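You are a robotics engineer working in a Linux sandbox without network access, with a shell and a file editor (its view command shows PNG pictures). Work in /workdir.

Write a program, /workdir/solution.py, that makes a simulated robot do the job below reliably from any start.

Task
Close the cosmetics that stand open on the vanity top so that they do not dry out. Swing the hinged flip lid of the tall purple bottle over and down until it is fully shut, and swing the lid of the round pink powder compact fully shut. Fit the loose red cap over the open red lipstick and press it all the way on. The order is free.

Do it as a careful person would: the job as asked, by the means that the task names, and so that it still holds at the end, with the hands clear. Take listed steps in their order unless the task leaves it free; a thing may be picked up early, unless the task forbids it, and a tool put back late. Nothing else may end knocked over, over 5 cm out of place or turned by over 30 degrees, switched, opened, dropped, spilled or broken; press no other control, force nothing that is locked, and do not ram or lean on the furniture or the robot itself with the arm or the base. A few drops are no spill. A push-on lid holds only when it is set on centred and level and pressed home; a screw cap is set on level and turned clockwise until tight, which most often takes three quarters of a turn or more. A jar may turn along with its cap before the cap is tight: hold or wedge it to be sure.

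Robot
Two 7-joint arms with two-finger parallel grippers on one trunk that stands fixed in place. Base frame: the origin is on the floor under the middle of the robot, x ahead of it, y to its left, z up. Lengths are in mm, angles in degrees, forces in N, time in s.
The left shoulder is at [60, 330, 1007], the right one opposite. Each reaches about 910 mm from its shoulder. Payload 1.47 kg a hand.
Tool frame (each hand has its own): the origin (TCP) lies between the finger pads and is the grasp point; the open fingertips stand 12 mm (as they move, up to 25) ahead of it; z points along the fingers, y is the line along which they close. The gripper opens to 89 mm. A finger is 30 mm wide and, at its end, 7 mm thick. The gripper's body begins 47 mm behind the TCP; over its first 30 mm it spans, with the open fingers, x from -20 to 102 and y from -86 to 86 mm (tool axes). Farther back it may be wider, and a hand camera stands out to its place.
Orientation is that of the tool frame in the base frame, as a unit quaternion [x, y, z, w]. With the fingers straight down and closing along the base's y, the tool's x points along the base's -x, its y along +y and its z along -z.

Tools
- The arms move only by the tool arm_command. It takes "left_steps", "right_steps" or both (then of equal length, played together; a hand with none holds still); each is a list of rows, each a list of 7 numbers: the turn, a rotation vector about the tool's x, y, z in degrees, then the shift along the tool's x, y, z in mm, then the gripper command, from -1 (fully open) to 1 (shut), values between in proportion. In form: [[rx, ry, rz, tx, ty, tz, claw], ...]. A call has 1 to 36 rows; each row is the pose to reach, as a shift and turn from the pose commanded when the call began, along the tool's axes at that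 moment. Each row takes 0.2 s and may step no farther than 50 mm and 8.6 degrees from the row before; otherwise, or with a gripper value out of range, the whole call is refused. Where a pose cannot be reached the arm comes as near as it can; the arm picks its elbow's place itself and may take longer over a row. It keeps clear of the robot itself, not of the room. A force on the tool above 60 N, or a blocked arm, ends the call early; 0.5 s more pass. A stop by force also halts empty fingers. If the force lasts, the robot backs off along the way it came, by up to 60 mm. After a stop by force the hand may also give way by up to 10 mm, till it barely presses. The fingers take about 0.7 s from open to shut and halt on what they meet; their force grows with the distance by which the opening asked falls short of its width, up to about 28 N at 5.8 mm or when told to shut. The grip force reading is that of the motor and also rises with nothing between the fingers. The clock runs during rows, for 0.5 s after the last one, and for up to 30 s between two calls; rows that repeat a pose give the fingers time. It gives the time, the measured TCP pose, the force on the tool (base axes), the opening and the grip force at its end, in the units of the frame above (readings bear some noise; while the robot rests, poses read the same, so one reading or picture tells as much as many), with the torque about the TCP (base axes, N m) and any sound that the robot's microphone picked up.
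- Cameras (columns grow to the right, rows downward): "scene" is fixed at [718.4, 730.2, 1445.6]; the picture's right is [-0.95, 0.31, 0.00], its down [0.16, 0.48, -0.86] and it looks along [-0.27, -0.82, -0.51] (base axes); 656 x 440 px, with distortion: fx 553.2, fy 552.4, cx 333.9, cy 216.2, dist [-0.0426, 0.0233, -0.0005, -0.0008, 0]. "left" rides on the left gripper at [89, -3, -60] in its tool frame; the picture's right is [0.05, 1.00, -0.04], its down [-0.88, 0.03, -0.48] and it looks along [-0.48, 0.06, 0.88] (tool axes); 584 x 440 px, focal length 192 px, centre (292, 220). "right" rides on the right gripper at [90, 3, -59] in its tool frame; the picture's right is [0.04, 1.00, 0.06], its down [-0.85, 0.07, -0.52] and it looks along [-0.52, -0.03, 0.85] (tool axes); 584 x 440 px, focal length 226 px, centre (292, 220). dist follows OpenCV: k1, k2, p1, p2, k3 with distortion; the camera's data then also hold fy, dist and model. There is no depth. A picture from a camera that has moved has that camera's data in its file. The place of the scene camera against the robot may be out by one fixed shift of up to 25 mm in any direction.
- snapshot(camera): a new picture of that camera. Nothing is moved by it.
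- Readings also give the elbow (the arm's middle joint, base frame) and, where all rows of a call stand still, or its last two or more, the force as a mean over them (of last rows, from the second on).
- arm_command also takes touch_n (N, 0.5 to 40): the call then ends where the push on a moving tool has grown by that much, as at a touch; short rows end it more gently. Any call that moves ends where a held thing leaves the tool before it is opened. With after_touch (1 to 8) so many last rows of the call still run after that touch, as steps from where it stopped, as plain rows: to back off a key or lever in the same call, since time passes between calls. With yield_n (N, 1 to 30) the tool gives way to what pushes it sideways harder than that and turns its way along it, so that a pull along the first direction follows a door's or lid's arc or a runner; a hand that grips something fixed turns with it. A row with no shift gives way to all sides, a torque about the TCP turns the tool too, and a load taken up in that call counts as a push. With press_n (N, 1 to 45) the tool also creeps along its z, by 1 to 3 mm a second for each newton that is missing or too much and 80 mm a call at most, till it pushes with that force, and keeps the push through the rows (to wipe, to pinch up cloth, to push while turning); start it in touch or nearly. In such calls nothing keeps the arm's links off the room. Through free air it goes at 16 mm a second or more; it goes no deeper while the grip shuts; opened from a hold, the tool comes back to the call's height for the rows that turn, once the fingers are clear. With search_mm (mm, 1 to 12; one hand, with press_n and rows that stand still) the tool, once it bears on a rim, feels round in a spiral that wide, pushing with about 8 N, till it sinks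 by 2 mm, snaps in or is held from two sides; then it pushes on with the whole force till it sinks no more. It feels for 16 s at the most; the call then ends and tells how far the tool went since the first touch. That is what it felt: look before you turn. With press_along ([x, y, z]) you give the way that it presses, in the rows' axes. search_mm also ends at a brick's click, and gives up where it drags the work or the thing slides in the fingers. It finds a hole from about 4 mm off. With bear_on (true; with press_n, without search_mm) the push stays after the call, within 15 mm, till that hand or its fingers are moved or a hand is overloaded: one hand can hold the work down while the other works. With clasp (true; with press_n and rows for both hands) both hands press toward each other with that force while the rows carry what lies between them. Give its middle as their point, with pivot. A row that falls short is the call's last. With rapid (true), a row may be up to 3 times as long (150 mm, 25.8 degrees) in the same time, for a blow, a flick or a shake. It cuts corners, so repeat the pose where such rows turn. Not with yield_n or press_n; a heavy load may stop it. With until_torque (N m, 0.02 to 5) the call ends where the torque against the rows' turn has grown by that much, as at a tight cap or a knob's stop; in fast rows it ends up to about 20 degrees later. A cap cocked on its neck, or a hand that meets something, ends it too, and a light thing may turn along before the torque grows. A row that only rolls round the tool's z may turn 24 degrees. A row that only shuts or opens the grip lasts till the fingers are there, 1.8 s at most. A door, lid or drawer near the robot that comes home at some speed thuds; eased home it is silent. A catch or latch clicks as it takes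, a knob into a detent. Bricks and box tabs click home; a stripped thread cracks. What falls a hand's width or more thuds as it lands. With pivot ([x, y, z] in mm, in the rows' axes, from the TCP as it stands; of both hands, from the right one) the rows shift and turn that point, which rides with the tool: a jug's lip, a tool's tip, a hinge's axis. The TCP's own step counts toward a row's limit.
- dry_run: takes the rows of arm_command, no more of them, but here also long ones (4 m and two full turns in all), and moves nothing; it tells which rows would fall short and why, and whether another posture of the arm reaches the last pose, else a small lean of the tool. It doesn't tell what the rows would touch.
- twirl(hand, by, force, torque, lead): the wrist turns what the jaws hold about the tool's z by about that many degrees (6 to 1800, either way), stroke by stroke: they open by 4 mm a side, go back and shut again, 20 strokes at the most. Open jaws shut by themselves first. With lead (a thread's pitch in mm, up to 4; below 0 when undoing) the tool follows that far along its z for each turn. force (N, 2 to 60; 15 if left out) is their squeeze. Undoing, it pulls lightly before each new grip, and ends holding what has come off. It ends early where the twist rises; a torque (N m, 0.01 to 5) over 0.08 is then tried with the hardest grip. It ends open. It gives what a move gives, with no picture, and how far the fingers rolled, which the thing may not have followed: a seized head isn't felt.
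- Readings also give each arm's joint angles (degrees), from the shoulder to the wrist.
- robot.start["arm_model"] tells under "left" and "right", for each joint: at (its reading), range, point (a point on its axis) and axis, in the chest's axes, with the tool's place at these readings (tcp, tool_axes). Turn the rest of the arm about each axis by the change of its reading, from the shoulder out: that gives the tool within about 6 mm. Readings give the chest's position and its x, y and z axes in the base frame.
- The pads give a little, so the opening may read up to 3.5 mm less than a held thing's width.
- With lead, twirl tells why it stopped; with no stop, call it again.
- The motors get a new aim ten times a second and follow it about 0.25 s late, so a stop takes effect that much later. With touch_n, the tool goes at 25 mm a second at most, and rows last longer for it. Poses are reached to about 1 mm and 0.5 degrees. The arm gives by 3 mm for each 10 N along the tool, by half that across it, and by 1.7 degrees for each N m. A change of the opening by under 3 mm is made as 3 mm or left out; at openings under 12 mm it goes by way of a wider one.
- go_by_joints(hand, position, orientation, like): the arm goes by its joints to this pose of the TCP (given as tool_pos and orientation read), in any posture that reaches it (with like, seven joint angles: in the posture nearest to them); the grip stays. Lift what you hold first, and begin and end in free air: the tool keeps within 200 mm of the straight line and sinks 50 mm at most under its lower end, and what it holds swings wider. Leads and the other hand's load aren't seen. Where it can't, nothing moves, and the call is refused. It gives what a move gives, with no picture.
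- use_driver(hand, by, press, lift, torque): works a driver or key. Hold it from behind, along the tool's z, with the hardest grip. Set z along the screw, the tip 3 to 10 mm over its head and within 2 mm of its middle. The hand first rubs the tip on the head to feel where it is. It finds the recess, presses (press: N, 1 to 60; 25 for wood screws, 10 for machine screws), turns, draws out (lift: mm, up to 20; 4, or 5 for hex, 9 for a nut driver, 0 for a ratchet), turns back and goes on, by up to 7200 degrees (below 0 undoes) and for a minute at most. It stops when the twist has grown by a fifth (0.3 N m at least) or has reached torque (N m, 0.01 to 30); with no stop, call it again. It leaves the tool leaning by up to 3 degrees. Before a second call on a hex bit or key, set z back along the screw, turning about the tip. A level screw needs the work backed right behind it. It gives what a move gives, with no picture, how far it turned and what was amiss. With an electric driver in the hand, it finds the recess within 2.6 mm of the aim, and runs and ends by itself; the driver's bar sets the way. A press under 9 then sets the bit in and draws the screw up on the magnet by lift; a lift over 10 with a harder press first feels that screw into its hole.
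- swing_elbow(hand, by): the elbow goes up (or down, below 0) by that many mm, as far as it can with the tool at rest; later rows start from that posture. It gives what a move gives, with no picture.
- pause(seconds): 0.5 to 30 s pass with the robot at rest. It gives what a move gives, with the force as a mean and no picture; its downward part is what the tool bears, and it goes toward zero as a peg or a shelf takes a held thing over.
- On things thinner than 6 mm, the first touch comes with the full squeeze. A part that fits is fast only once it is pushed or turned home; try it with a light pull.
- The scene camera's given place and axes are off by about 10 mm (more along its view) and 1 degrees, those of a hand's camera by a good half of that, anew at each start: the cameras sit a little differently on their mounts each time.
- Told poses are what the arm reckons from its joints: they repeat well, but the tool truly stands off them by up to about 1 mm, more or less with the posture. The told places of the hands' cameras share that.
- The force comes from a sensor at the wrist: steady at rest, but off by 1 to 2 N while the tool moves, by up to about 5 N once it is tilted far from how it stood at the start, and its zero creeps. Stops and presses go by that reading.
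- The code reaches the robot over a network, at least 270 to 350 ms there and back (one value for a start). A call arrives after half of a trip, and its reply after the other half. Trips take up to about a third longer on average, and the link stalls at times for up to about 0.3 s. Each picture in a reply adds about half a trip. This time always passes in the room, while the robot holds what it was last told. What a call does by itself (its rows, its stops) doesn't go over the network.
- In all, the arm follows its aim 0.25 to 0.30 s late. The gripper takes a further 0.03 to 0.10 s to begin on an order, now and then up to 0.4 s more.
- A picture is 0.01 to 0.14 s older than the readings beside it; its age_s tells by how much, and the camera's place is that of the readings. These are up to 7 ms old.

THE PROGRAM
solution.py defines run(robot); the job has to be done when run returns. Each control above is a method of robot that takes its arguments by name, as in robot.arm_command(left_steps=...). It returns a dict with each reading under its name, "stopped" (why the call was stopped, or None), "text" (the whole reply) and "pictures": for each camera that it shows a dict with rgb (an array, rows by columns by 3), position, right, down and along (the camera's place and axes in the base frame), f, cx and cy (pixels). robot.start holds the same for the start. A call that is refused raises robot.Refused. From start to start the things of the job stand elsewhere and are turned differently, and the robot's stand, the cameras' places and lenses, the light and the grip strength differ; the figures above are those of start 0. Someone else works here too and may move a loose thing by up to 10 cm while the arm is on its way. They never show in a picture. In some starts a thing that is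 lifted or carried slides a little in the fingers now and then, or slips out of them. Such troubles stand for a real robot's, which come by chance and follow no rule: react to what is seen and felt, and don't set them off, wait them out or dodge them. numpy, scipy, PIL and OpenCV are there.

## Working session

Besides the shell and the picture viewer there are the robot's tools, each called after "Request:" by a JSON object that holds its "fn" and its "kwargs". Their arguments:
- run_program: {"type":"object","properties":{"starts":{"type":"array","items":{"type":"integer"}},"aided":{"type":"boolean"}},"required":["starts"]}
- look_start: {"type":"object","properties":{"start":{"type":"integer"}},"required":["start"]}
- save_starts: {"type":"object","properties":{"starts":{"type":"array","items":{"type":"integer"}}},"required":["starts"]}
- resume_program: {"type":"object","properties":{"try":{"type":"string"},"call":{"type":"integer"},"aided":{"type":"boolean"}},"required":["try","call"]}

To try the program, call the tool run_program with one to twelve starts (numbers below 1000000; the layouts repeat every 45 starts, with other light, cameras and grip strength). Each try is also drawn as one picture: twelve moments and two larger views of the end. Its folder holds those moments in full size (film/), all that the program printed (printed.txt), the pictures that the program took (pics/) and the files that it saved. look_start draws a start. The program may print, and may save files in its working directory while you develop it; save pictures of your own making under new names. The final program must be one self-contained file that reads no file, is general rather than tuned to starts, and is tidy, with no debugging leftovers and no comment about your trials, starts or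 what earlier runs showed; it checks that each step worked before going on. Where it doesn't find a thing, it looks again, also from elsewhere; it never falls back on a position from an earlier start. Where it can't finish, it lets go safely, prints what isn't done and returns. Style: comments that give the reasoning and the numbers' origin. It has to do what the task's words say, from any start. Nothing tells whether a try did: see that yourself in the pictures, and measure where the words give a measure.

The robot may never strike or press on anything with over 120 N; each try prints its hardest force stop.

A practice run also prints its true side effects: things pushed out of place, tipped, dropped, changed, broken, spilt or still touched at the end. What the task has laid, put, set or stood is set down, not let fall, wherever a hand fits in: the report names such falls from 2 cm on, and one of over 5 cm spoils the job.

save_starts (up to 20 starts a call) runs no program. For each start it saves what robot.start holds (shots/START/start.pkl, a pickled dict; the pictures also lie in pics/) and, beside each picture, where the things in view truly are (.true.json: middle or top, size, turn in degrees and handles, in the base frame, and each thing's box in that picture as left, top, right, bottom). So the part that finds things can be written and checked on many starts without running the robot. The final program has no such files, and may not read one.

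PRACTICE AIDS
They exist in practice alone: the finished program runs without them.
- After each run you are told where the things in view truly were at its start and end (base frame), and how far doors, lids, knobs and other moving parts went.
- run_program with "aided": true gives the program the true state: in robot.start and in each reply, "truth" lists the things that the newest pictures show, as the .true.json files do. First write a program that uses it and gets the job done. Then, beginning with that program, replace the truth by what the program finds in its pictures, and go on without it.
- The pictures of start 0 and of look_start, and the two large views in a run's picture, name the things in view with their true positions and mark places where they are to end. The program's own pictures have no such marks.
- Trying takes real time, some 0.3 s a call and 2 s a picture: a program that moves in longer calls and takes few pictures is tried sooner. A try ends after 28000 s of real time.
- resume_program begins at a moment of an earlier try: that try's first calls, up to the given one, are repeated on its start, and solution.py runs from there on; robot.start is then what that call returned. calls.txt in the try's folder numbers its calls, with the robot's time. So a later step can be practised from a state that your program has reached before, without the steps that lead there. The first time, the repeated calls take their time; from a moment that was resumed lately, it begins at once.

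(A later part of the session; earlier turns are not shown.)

```bash
cd /workdir && wc -l src/*.py && cat build.sh && cat src/a_geometry.py
```

```text
  138 src/a_geometry.py
  563 src/b_vision.py
  213 src/c_motion.py
  281 src/d_worker.py
  459 src/e_job.py
 1654 total
cd /workdir; cat src/*.py > solution.py; for f in "$@"; do cat dev/$f.py >> solution.py; done; python3 -c "import solution"
"""Close the flip-lid bottle, the powder compact and the lipstick on the vanity top.

The left arm does all the work, since the towel rack bars the right one's way. Its hand
camera finds the vanity and the things on it: simple solid models are fitted to their
outlines in pictures from several sides. Every move is first checked against these models.

Lengths are in mm, angles in degrees and forces in N, in the base frame unless said otherwise.
"""
import collections
import contextlib
import copy
import functools
import itertools

import cv2
import numpy as np
from scipy.optimize import least_squares, minimize
from scipy.spatial.transform import Rotation

UP = np.array([0.0, 0.0, 1.0])


class Setback(Exception):
    """A step did not work out; it may be tried again after a fresh look."""


class Moved(Setback):
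    """A picture does not show a thing where it was."""


# ---------------------------------------------------------------- geometry

def unit(v):
    return v / np.linalg.norm(v, axis=-1, keepdims=True)


def sin(degrees):
    return np.sin(np.radians(degrees))


def cos(degrees):
    return np.cos(np.radians(degrees))


def level(heading):
    """The level unit vector with this heading."""
    return np.array([cos(heading), sin(heading), 0.0])


def heading_of(v):
    return np.degrees(np.arctan2(v[1], v[0]))


def wrap(degrees):
    return (degrees + 180) % 360 - 180


def rotation(vector):
    """The matrix of a rotation vector given in degrees."""
    return cv2.Rodrigues(np.radians(np.asarray(vector, float)))[0]


def turn_between(axes, other):
    """The rotation vector, in the first frame's own axes, that leads to the other frame."""
    return Rotation.from_matrix(axes.T @ other).as_rotvec(degrees=True)


def tool_axes(heading, tilt, roll=0.0):
    """Fingers tilted from straight down toward a heading; without roll the camera is on top."""
    z = level(heading) * sin(tilt) - UP * cos(tilt)
    x = level(heading) * cos(tilt) + UP * sin(tilt)
    return np.column_stack([x, np.cross(z, x), z]) @ rotation(UP * roll)


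def shifted(pose, by):
    """A pose is a pair of a position and a matrix whose columns are the tool's axes."""
    return pose[0] + by, pose[1]


def twisted(pose, twist):
    """A twist is a small turn about the origin followed by a shift."""
    turn = rotation(twist[:3])
    return turn @ pose[0] + twist[3:], turn @ pose[1]


def stacked(poses):
    return np.array([p for p, _ in poses]), np.array([r for _, r in poses])


def subdivide(poses, step, turn):
    """The path after its first pose, in straight steps no longer than step and turn."""
    out = []
    for (p0, r0), (p1, r1) in zip(poses, poses[1:]):
        spin = turn_between(r0, r1)
        n = int(max(np.linalg.norm(p1 - p0) / step, np.linalg.norm(spin) / turn)) + 1
        out += [(p0 + (p1 - p0) * k / n, r0 @ rotation(spin * k / n)) for k in range(1, n + 1)]
    return out


def rings(*profile):
    """Points round the z axis, one circle for each (radius, height)."""
    a = np.arange(0, 360, 10)
    return np.vstack([np.c_[r * cos(a), r * sin(a), np.full(len(a), z)] for r, z in profile])


def corners(*box):
    """The corners of a box given as its x, y and z ranges."""
    return np.array(list(itertools.product(*box)), float)


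# ---------------------------------------------------------------- the hand's shape

FULL_OPENING = 89.0
TIP = 24.5  # the fingertips' lead over the TCP when nearly shut


def hand_boxes(opening):
    """Boxes in tool axes that enclose the hand: the given sizes, the rest read off pictures."""
    half = opening / 2
    # The fingers swing on 55 mm links, so they draw back from 25 to 12 mm as they open.
    tip = np.sqrt(55 ** 2 - (half - 8.5) ** 2) - 30
    one_side = [
        ((-15, 15), (half, half + 7), (tip - 14, tip)),  # fingertip
        ((-15, 15), (half, half + 12), (tip - 38, tip - 14)),  # finger
        ((-15, 15), (half + 2, half + 22), (tip - 54, tip - 38)),  # finger's root
        ((-15, 15), (half + 5, half + 35), (tip - 72, tip - 54)),  # inner link
        ((-9, 9), (35, 62 + 0.54 * half), (-95, tip - 68)),  # outer link
    ]
    other_side = [(x, (-y[1], -y[0]), z) for x, y, z in one_side]
    return one_side + other_side + [
        ((-20, 20), (-50, 50), (-77, -47)),  # body, front
        ((-33, 33), (-50, 50), (-150, -77)),  # body, back
        ((-60, -30), (-20, 20), (-117, -76)),  # box under the body
        ((76, 114), (-19, 19), (-92, -52)),  # camera, with the play of its mount
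        ((35, 80), (-6, 6), (-115, -75)),  # camera's bracket
    ]
```

```bash
cd /workdir && cat src/e_job.py
```

```text
# ---------------------------------------------------------------- the two lids

FINGERTIPS = surface_points(((-15, 15), (-7, 7), (-14, TIP)), 2)  # the shut fingers, in tool axes
# A catch takes up to 42 N at the lid's very edge, so up to 50 N where the fingers bear; the
# robot stops at 60 N.
FIRM = 56
# Places to look from (outward, left, up): as close as the fingers allow, and some 50 degrees apart.
ABOVE_COMPACT = [(10, -70, 170), (-90, 0, 160), (0, 90, 160)]
ABOVE_BOTTLE = [(-20, -70, 150), (-120, 0, 110), (-20, 100, 130)]


def fingertips_at(point, axes):
    """The pose that puts the lowest edge of the shut fingers at the point."""
    points = FINGERTIPS @ axes.T
    return point - points[points[:, 2] < points[:, 2].min() + 0.1].mean(0), axes


def pushing_pose(thing, angle, axes):
    """The pose in which the shut fingers just touch the outside of a lid at this angle."""
    hinge, along, normal = thing.lid_frame(angle)
    position = fingertips_at(along * thing.PUSH_AT * thing.scale, axes)[0]
    points = (FINGERTIPS @ axes.T + position) / thing.scale
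    out, across, off = (points @ np.c_[along, np.cross(along, normal), normal]).T
    on_lid = (np.hypot(out - thing.RADIUS, across) < thing.RADIUS) | (
        (abs(across) < 5) & (out > 0) & (out < thing.LENGTH))
    return hinge + position + normal * (thing.THICKNESS - off[on_lid].min()) * thing.scale, axes


def press_home(arm, pose):
    """Feel down toward the pose that the hand has on the shut thing, press, and lift off.

    It has caught if it clicked, or if it stays down: a catch holds a lid up by about 3 mm.
    """
    caught = arm.feel_down(shifted(pose, -UP * 9))
    if caught:
        before = arm.pose[0][2]
        arm.press(FIRM)
        if not arm.clicked:
            arm.follow([shifted(arm.pose, UP * 6)], step=3)
            caught = arm.feel_down(shifted(pose, -UP * 9)) and arm.pose[0][2] < before - 2.5
    arm.follow([shifted(arm.pose, UP * 35)], step=7)
    return caught


def push_shut(worker, thing):
    """Push a lid along its arc with the shut fingers and press it into its catch."""
    if thing.name in worker.caught and thing.angle < 4:
        return  # it only seemed open from afar
    ahead = heading_of(thing.foot - SHOULDER)
    # The arc ends at 12 degrees, above the catch. It starts 12 mm off the lid: level with
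    # it while it leans back, else along its normal.
    angles = np.linspace(max(thing.angle, 12), 12, int(abs(thing.angle) / 6) + 2)
    off = 12 * thing.lid_frame(min(angles[0], 90))[2]
    plans = []
    for turn, tilt in itertools.product(range(-75, 76, 15), range(15, 66, 10)):
        arc = [pushing_pose(thing, angle, tool_axes(ahead + turn, tilt)) for angle in angles]
        # Square to the lid, the fingers' flat side lifts it best and their edge can't slip off it.
        askew = cos(ahead + turn - thing.heading) ** 2 * (2 if thing.angle > 90 else 1)
        plans.append(Plan(askew, [shifted(arc[0], off + UP * 30), shifted(arc[0], off)] + arc))
    poses = worker.start_best(plans, worker.solids(thing), 0).poses
    worker.confirm(thing)
    worker.arm.clicked = False
    worker.arm.follow(poses[1:], step=8)
    thing.state[4] = 0
    if not press_home(worker.arm, pushing_pose(thing, 0, poses[0][1])):
        raise Setback(f"the {thing.name}'s lid did not catch")
    worker.caught.add(thing.name)


def swing_by_pinch(worker, compact):
    """Take the compact's lid between the fingers and turn it most of the way down.

    Its hinge is stiffer than its grip on the marble, so a push on the upright lid would
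    only slide it away. A held lid presses the pan onto the top instead.
    """
    arm, radius = worker.arm, compact.RADIUS * compact.scale

    def pinch(angle, slant, side, back=0):
        hinge, along, normal = compact.lid_frame(angle)
        z = np.cross(along, normal) * sin(slant) - along * cos(slant)
        middle = hinge + along * radius + normal * compact.THICKNESS / 2
        # The fingertips go 18 mm in over the lid's rim.
        return middle - z * (radius - 18 + TIP + back), np.c_[np.cross(side * normal, z), side * normal, z]

    plans = []
    for slant, side, end in itertools.product(range(-60, 61, 10), (1, -1), (42, 50, 58, 66)):
        arc = [pinch(angle, slant, side) for angle in np.linspace(compact.angle, end, 14)]
        plans.append(Plan(((end - 42) / 14) ** 2,
                          [pinch(compact.angle, slant, side, 40), *arc, pinch(end, slant, side, 35)], end))
    _, poses, end, _ = worker.start_best(plans, worker.solids(compact) + compact.solids()[:1], 30)
    arm.set_opening(30)
    worker.confirm(compact)
    arm.follow(poses[1:2], step=10)
    try:
        arm.set_opening(0)
        if abs(arm.opening - compact.THICKNESS) > 4.5:
            raise Setback("the fingers missed the compact's lid")
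        arm.follow(poses[2:-1])
        compact.state[4] = end
    finally:
        arm.set_opening(20)
        arm.follow([shifted(arm.pose, -35 * arm.pose[1][:, 2])], step=10)


def close_compact(worker):
    compact = worker.thing(Compact)
    worker.inspect(compact, 25, ABOVE_COMPACT)
    if compact.angle > 68:
        swing_by_pinch(worker, compact)
    push_shut(worker, compact)


def close_bottle(worker):
    bottle = worker.thing(Bottle)
    worker.inspect(bottle, Bottle.NECK, ABOVE_BOTTLE)
    push_shut(worker, bottle)


# ---------------------------------------------------------------- the lipstick

AROUND_CAP = 36  # an opening that leaves 8 mm on each side of the cap
CLOSE_BY = [(-80, -30, 150), (-20, 80, 150)]  # places to look from: outward, left, up
CLEAR_OF_TIP = Lipstick.HEIGHT + 14
TURNS = np.arange(-104, 105, 8)  # the hand's headings to try, against the way from the shoulder


class Hold:
    """How the cap sits in the fingers: the hand's tilt at which it can rest on the top, and the
    spot it then rests on, in tool axes. A lying cap also has a turn against the hand's heading."""

    def __init__(self, tilt, spot=None, turn=None):
        self.tilt, self.turn, axes = tilt, turn, tool_axes(0, tilt)
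        # As a rule the pads' middle, 12 mm ahead of the TCP, is 30 mm above the mouth.
        self.spot = UP * 12 - UP @ axes * 30 if spot is None else spot
        self.points = self.cap(np.zeros(3), 0).parts()[0][0] @ axes + self.spot
        self.row = None  # where the picture showed the cap's far end when it was taken

    def pose(self, spot, heading):
        """The hand's pose, with this heading, that has the cap on the spot."""
        axes = tool_axes(heading, self.tilt)
        return spot - axes @ self.spot, axes

    def cap(self, spot, heading):
        return Cap(spot) if self.turn is None else Cap.lying_on(spot, heading + self.turn)

    def place(self, pose):
        """The spot and the heading that go with a pose of the hand."""
        return pose[0] + pose[1] @ self.spot, heading_of(pose[1][:, 1]) + 90

    def far_end(self, view):
        """The picture row in which the cap ends beyond the fingertips."""
        pixels = view.project(self.points @ view.pose[1].T + view.pose[0])
        end = pixels[pixels[:, 1].argmin()]
        offsets, _ = Cap.measure(view, end + corners(range(-4, 5, 2), [0]), np.tile([0, -1], (5, 1)), 12)
        return end[1] - np.median(offsets)


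def grip(worker, cap, hold):
    """Shut the fingers on the cap and lift it."""
    arm = worker.arm
    arm.set_opening(0)
    if abs(arm.opening - 2 * Cap.RADIUS) < 4:
        worker.hold = hold
        hold.row = hold.far_end(worker.look())
        del worker.things[cap.name]
    else:
        arm.set_opening(AROUND_CAP)
    arm.follow([shifted(arm.pose, UP * 45)], step=12)
    check_grip(worker)


def check_grip(worker):
    """The fingers are told to shut, so they do as soon as the cap is gone."""
    if worker.arm.opening < 2 * Cap.RADIUS - 4:
        worker.hold = None
    if not worker.hold:
        raise Setback("the cap is not in the fingers")


def let_go(worker, thing):
    worker.arm.set_opening(AROUND_CAP)
    worker.hold, worker.things[thing.name] = None, thing
    worker.arm.follow([shifted(worker.arm.pose, UP * 50)], step=12)


def lying_grasp(cap, tilt, turn=0):
    """A plan to take a lying cap, with the fingers' lowest edge 3 mm above the top.

    For a quarter turn to leave the mouth down and the hand above the top, the hand has to
    begin leaning over the closed end by 20 degrees or more, with the camera underneath.
    Otherwise the cap can only be laid down elsewhere.
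    """
    axes, stands, depth = tool_axes(cap.heading + turn, tilt), turn == 0 and tilt <= -20, Cap.RADIUS - 3
    # For standing it up, the slanted pads cross its axis round a point 32 mm from the mouth.
    along = 32 - depth * cos(2 * tilt) / sin(2 * tilt) if stands else Cap.HEIGHT / 2
    pose = fingertips_at(cap.foot + cap.axis * along - UP * depth, axes)
    hold = Hold(tilt + 90, (cap.foot - pose[0]) @ axes) if stands else Hold(tilt, (cap.spot - pose[0]) @ axes, turn)
    return Plan(0 if stands else 15, [shifted(pose, UP * height) for height in (45, 25, 8)], (hold, pose))


def put_down(worker):
    """Set the cap on the nearest free spot that is well in from the top's edges."""
    arm, hold, solids = worker.arm, worker.hold, worker.solids()
    near, facing = hold.place(arm.pose)
    spots = worker.vanity.to_base(corners(range(45, 226, 30), range(75, 286, 30), [0]))
    on_top = solids[1:]
    room = np.minimum(distances(spots, on_top), 60)
    places = [(np.linalg.norm((spot - near)[:2]) / 100 + (60 - free) / 10 + abs(turn) / 60, spot, facing + turn)
              for spot, free in zip(spots, room) if free > 30 for turn in range(-180, 180, 20)]
    if hold.turn is not None:  # lay it only where it can be taken for standing up
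        grasps = [Plan(cost, lying_grasp(hold.cap(*place), -25).poses, place) for cost, *place in places]
        places = [(plan.cost, *plan.note) for plan in worker.rated(grasps, on_top, AROUND_CAP, least=14)]
    plans = [Plan(cost, [hold.pose(spot + UP * height, heading) for height in (45, 8)]) for cost, spot, heading in places]
    poses = worker.start_best(plans, solids, AROUND_CAP).poses
    check_grip(worker)
    landed = arm.feel_down(shifted(poses[-1], -UP * 16))
    check_grip(worker)
    if not landed:
        raise Setback("the cap found no footing")
    let_go(worker, hold.cap(*hold.place(arm.pose)))


def find_mouth(worker, cap):
    """Look at a lying cap's ends and turn its model round if the mouth is at the other one."""
    views = worker.inspect(cap, 0, CLOSE_BY)
    along = level(cap.heading - heading_of(cap.foot - SHOULDER))
    for side in (-1, 1):
        with contextlib.suppress(Setback):  # one end may be out of sight
            views.append(worker.look_from(cap.middle, side * along * 130 + UP * 130))
    votes = 0
    for view, side in itertools.product(views, (-1, 1)):
        end = cap.middle + side * cap.axis * Cap.HEIGHT / 2
        facing = unit(view.origin - end) @ cap.axis * side
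        # Light falls on the mouth's lower lip but not far inside; the closed end is even.
        lip, centre = np.log(sample(view.rgb[..., 0], view.project(end + np.outer([-7, 2], UP))) + 8)
        if facing > 0.3: print("end", side, round(facing, 2), np.exp(lip - centre))
        votes += max(facing - 0.3, 0) * side * (np.log(1.4) - (lip - centre))
    if votes < 0:
        cap.state = Cap.lying_on(cap.spot, cap.heading + 180).state


def right_cap(worker, cap):
    """Take a lying cap and stand it on its mouth, or else lay it so that this can be done next."""
    find_mouth(worker, cap)
    plans = [lying_grasp(cap, tilt, turn) for tilt in range(-35, 66, 5) for turn in (0, 180)]
    hold, pose = worker.start_best(plans, worker.solids(cap), AROUND_CAP).note
    worker.arm.set_opening(AROUND_CAP)
    worker.confirm(cap)
    worker.arm.follow([pose], step=5)
    grip(worker, cap, hold)
    put_down(worker)


def fitting_plans(worker, lipstick):
    """The workable ways to bring the cap over the lipstick, the best first; each notes its hold and heading."""
    ahead, plans = heading_of(lipstick.foot - SHOULDER), []
    for hold, heading in itertools.product(map(Hold, range(10, 71, 5)), ahead + TURNS):
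        short = max(50, 2 * hold.tilt - 50)  # from so far back the camera sees the lipstick past the cap
        offsets = UP * CLEAR_OF_TIP - level(heading) * short, UP * CLEAR_OF_TIP, UP * Lipstick.SEAT
        plans.append(Plan(0, [hold.pose(lipstick.foot + offset, heading) for offset in offsets], (hold, heading)))
    return worker.rated(plans, worker.solids(lipstick, worker.thing(Cap)), AROUND_CAP)


def make_room(worker, lipstick):
    """Where the tall bottle bars the way to the lipstick, take it by the neck and set it 4 cm
    aside. That is done only once, as it has to stay within 5 cm of its place."""
    arm, bottle, plans = worker.arm, worker.thing(Bottle), []
    if worker.made_room or bottle.name not in worker.caught:
        raise worker.cramped("the hand does not fit in over the lipstick")
    worker.inspect(bottle, Bottle.NECK, ABOVE_BOTTLE)
    foot, solids, opening = bottle.foot, worker.solids(bottle), 2 * Bottle.RADIUS + 20
    for shift in [level(heading) * 40 for heading in range(0, 360, 20)]:
        bottle.state[:3] = foot + shift
        fittings = distances(bottle.parts()[0][0], solids[1:]).min() > 5 and fitting_plans(worker, lipstick)
        for turn, tilt in itertools.product(TURNS[::2], range(25, 66, 10)) if fittings else ():
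            axes = tool_axes(heading_of(foot - SHOULDER) + turn, tilt)
            neck = fingertips_at(foot + UP * (Bottle.NECK - 7), axes)
            on_tab = (axes[:, 1] @ level(bottle.heading)) ** 2  # a pad on the thumb tab might lift the lid
            plans.append(Plan(fittings[0].cost + 4 * on_tab,
                              [shifted(neck, by) for by in (UP * 45, 0, UP * 6, shift + UP * 6)], shift))
    bottle.state[:3] = foot
    _, poses, shift, _ = worker.start_best(plans, solids, opening)
    arm.set_opening(opening)
    worker.confirm(bottle)
    arm.follow(poses[1:2], step=10)
    try:
        arm.set_opening(0)
        if abs(arm.opening - 2 * Bottle.RADIUS) > 5:
            raise Setback("the fingers missed the bottle's neck")
        worker.made_room = True
        arm.follow(poses[2:], step=4)
        arm.feel_down(shifted(poses[1], shift - UP * 4))
        bottle.state[:3] += shift
    finally:
        arm.set_opening(opening)
        arm.follow([shifted(arm.pose, UP * 45)], step=10)


def take_cap(worker, cap, fittings):
    """Pick the cap up with a tilt that suits one of the fitting plans; gives those that it suits."""
    views, picks = worker.inspect(cap, 20, CLOSE_BY[::-1]), []
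    for hold, best in {plan.note[0]: plan for plan in reversed(fittings)}.items():
        for heading in heading_of(cap.foot - SHOULDER) + TURNS:
            poses = [hold.pose(cap.foot + UP * height, heading) for height in (45, 0, 20, 45)]
            picks.append(Plan(best.cost + abs(heading - best.note[1]) / 60, poses, hold, best.poses))
    _, poses, hold, _ = worker.start_best(picks, worker.solids(cap), AROUND_CAP)
    worker.arm.set_opening(AROUND_CAP)
    planned = cap.foot
    cap.fit(views + [worker.confirm(cap)], worker.others(cap), [5, 5, 2, 0, 0, 0])
    worker.arm.follow([shifted(poses[1], cap.foot - planned)], step=10)
    grip(worker, cap, hold)
    return [plan._replace(cost=0) for plan in fittings if plan.note[0] is hold]


def lower_over_sleeve(worker, foot, axes):
    """Lower the cap onto its seat. It clears the lipstick itself by 1.5 mm but the sleeve by
    only 0.3 mm, so it may land on the sleeve's rim; the torque then tells on which side."""
    arm, aim = worker.arm, foot.copy()

    def at(height):
        return aim + UP * height - axes @ worker.hold.spot, axes

    def mouth():
        return worker.hold.place(arm.pose)[0]

    for height in (Lipstick.HEIGHT + 8, Lipstick.HEIGHT + 2, Lipstick.HEIGHT - 6):
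        if arm.follow([at(height)], step=3, touch_n=3):
            raise Setback("the cap met the lipstick's tip")
        check_grip(worker)
    for _ in range(10):
        # Short hops from above take up the joints' slack, which is 2 mm after a reversal.
        for height in (Lipstick.RIM + 7.5, Lipstick.RIM + 4.5):
            arm.follow([at(height)], step=3)
        touched = arm.feel_down(at(Lipstick.SEAT - 7))
        check_grip(worker)
        if not touched:
            raise Moved("the lipstick is not under the cap")
        landing = mouth()
        if landing[2] - foot[2] < Lipstick.RIM - 5:
            return
        load = arm.press(14, travel=3)  # enough to ease it over the rim's rounded edge
        if landing[2] - mouth()[2] > 3:
            aim[:2] = landing[:2]
            arm.feel_down(at(Lipstick.SEAT - 7))
            return
        twist = load[3:] - np.cross(mouth() - arm.pose[0], load[:3])
        print("peck", landing - foot, np.cross(UP, twist) / load[2], load[:3])
        aim[:2] = (landing + 0.7 * unit(np.cross(UP, twist)))[:2]
        arm.follow([shifted(arm.pose, UP * 10)], step=5)
    raise Setback("the cap did not go over the sleeve")


def fit_cap(worker, lipstick, plans):
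    """Carry the cap over, put it on and press it for as long as the fingers' friction allows."""
    arm = worker.arm
    poses = worker.start_best(plans, worker.solids(lipstick), AROUND_CAP).poses
    check_grip(worker)
    slide = worker.hold.far_end(worker.confirm(lipstick)) - worker.hold.row
    print("slide", slide)
    if abs(slide) > 2 * (1 + worker.slides):  # two pixels are about a millimetre
        worker.slides += 1
        raise Setback("the cap has slid in the fingers")
    arm.follow(poses[1:2], step=10)
    arm.clicked = False
    try:
        lower_over_sleeve(worker, lipstick.foot, poses[1][1])
    except Setback:
        arm.follow([shifted(arm.pose, UP * (poses[1][0] - arm.pose[0]))], step=5)
        raise
    print("seat", worker.hold.place(arm.pose)[0] - lipstick.foot, arm.clicked)
    load = arm.press(49, travel=5)
    print("home", worker.hold.place(arm.pose)[0] - lipstick.foot, arm.clicked, load[:3])
    del worker.things[lipstick.name]
    let_go(worker, Capped(lipstick.foot))
    return arm.clicked


def press_cap(worker, capped):
    """Press a cap that sits loosely on its seat from above, with the shut fingers."""
    ahead = heading_of(capped.foot - SHOULDER)
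    plans = [Plan(0, [fingertips_at(capped.top + UP * height, tool_axes(ahead + turn, tilt)) for height in (30, 10, 0)])
             for turn, tilt in itertools.product(range(-80, 81, 8), range(20, 71, 10))]
    poses = worker.start_best(plans, worker.solids(capped), 0).poses
    worker.confirm(capped)
    worker.arm.clicked = False
    worker.arm.follow(poses[1:2], step=5)
    if not press_home(worker.arm, poses[2]):
        raise Setback("the cap did not snap on")


def close_lipstick(worker):
    if Capped.name in worker.things:
        capped = worker.thing(Capped)
        worker.inspect(capped, 40, CLOSE_BY)
        if capped.gap < 8:
            return press_cap(worker, capped)
        # It is perched on the sleeve's rim, from where it can be picked as from the top.
        del worker.things[capped.name]
        worker.things.update({Lipstick.name: Lipstick(capped.foot), Cap.name: Cap(capped.top - UP * Cap.HEIGHT)})
    lipstick = worker.thing(Lipstick)
    for _ in range(2):
        if worker.thing(Cap).lying:
            right_cap(worker, worker.thing(Cap))
    if worker.thing(Cap).lying:
        raise Setback("the cap could not be stood up")
    worker.inspect(lipstick, 30, CLOSE_BY)
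    while not (fittings := fitting_plans(worker, lipstick)):
        make_room(worker, lipstick)
    if not fit_cap(worker, lipstick, take_cap(worker, worker.thing(Cap), fittings)):
        raise Setback("the fingers slid before the cap snapped on")


# ---------------------------------------------------------------- the job

# The compact goes first, since its raised lid is in the way of the rest.
STEPS = {Compact.name: close_compact, Bottle.name: close_bottle, Lipstick.name: close_lipstick}
TRIES = 6


def looks_open(thing):
    """Seen from afar, a lid's angle is good to about 3 degrees."""
    return isinstance(thing, Lipstick) or thing.angle > 9


def run(robot):
    worker = Worker(robot)
    closed, tries, alarm = set(), collections.Counter(), False
    for _ in range(TRIES * len(STEPS)):
        try:
            if not worker.vanity:
                worker.find_vanity()
            if worker.hold and not alarm:
                put_down(worker)
            worker.withdraw()
            # If a fresh look finds all as it was, the alarm was false and mustn't bar the step again.
            worker.wary = worker.survey() or not alarm
            if worker.hold:
                put_down(worker)
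            closed -= {name for name, thing in worker.things.items() if looks_open(thing)}
            todo = [name for name in STEPS if name not in closed and tries[name] < TRIES]
            if not todo:
                break
            for name in sorted(todo, key=lambda name: tries[name] // 2):  # a stubborn one lets the others by
                tries[name] += 1
                STEPS[name](worker)
                closed.add(name)
                worker.wary, alarm = True, False
                worker.withdraw()
        except Setback as setback:
            print(f"Setback: {setback}.")
            alarm = isinstance(setback, Moved)
    with contextlib.suppress(Setback):
        if worker.hold:
            put_down(worker)
    with contextlib.suppress(Setback):
        if worker.vanity:
            worker.withdraw()
    for name in STEPS:
        print(f"The {name} is closed." if name in closed else f"Not done: the {name} is not surely closed.")
```

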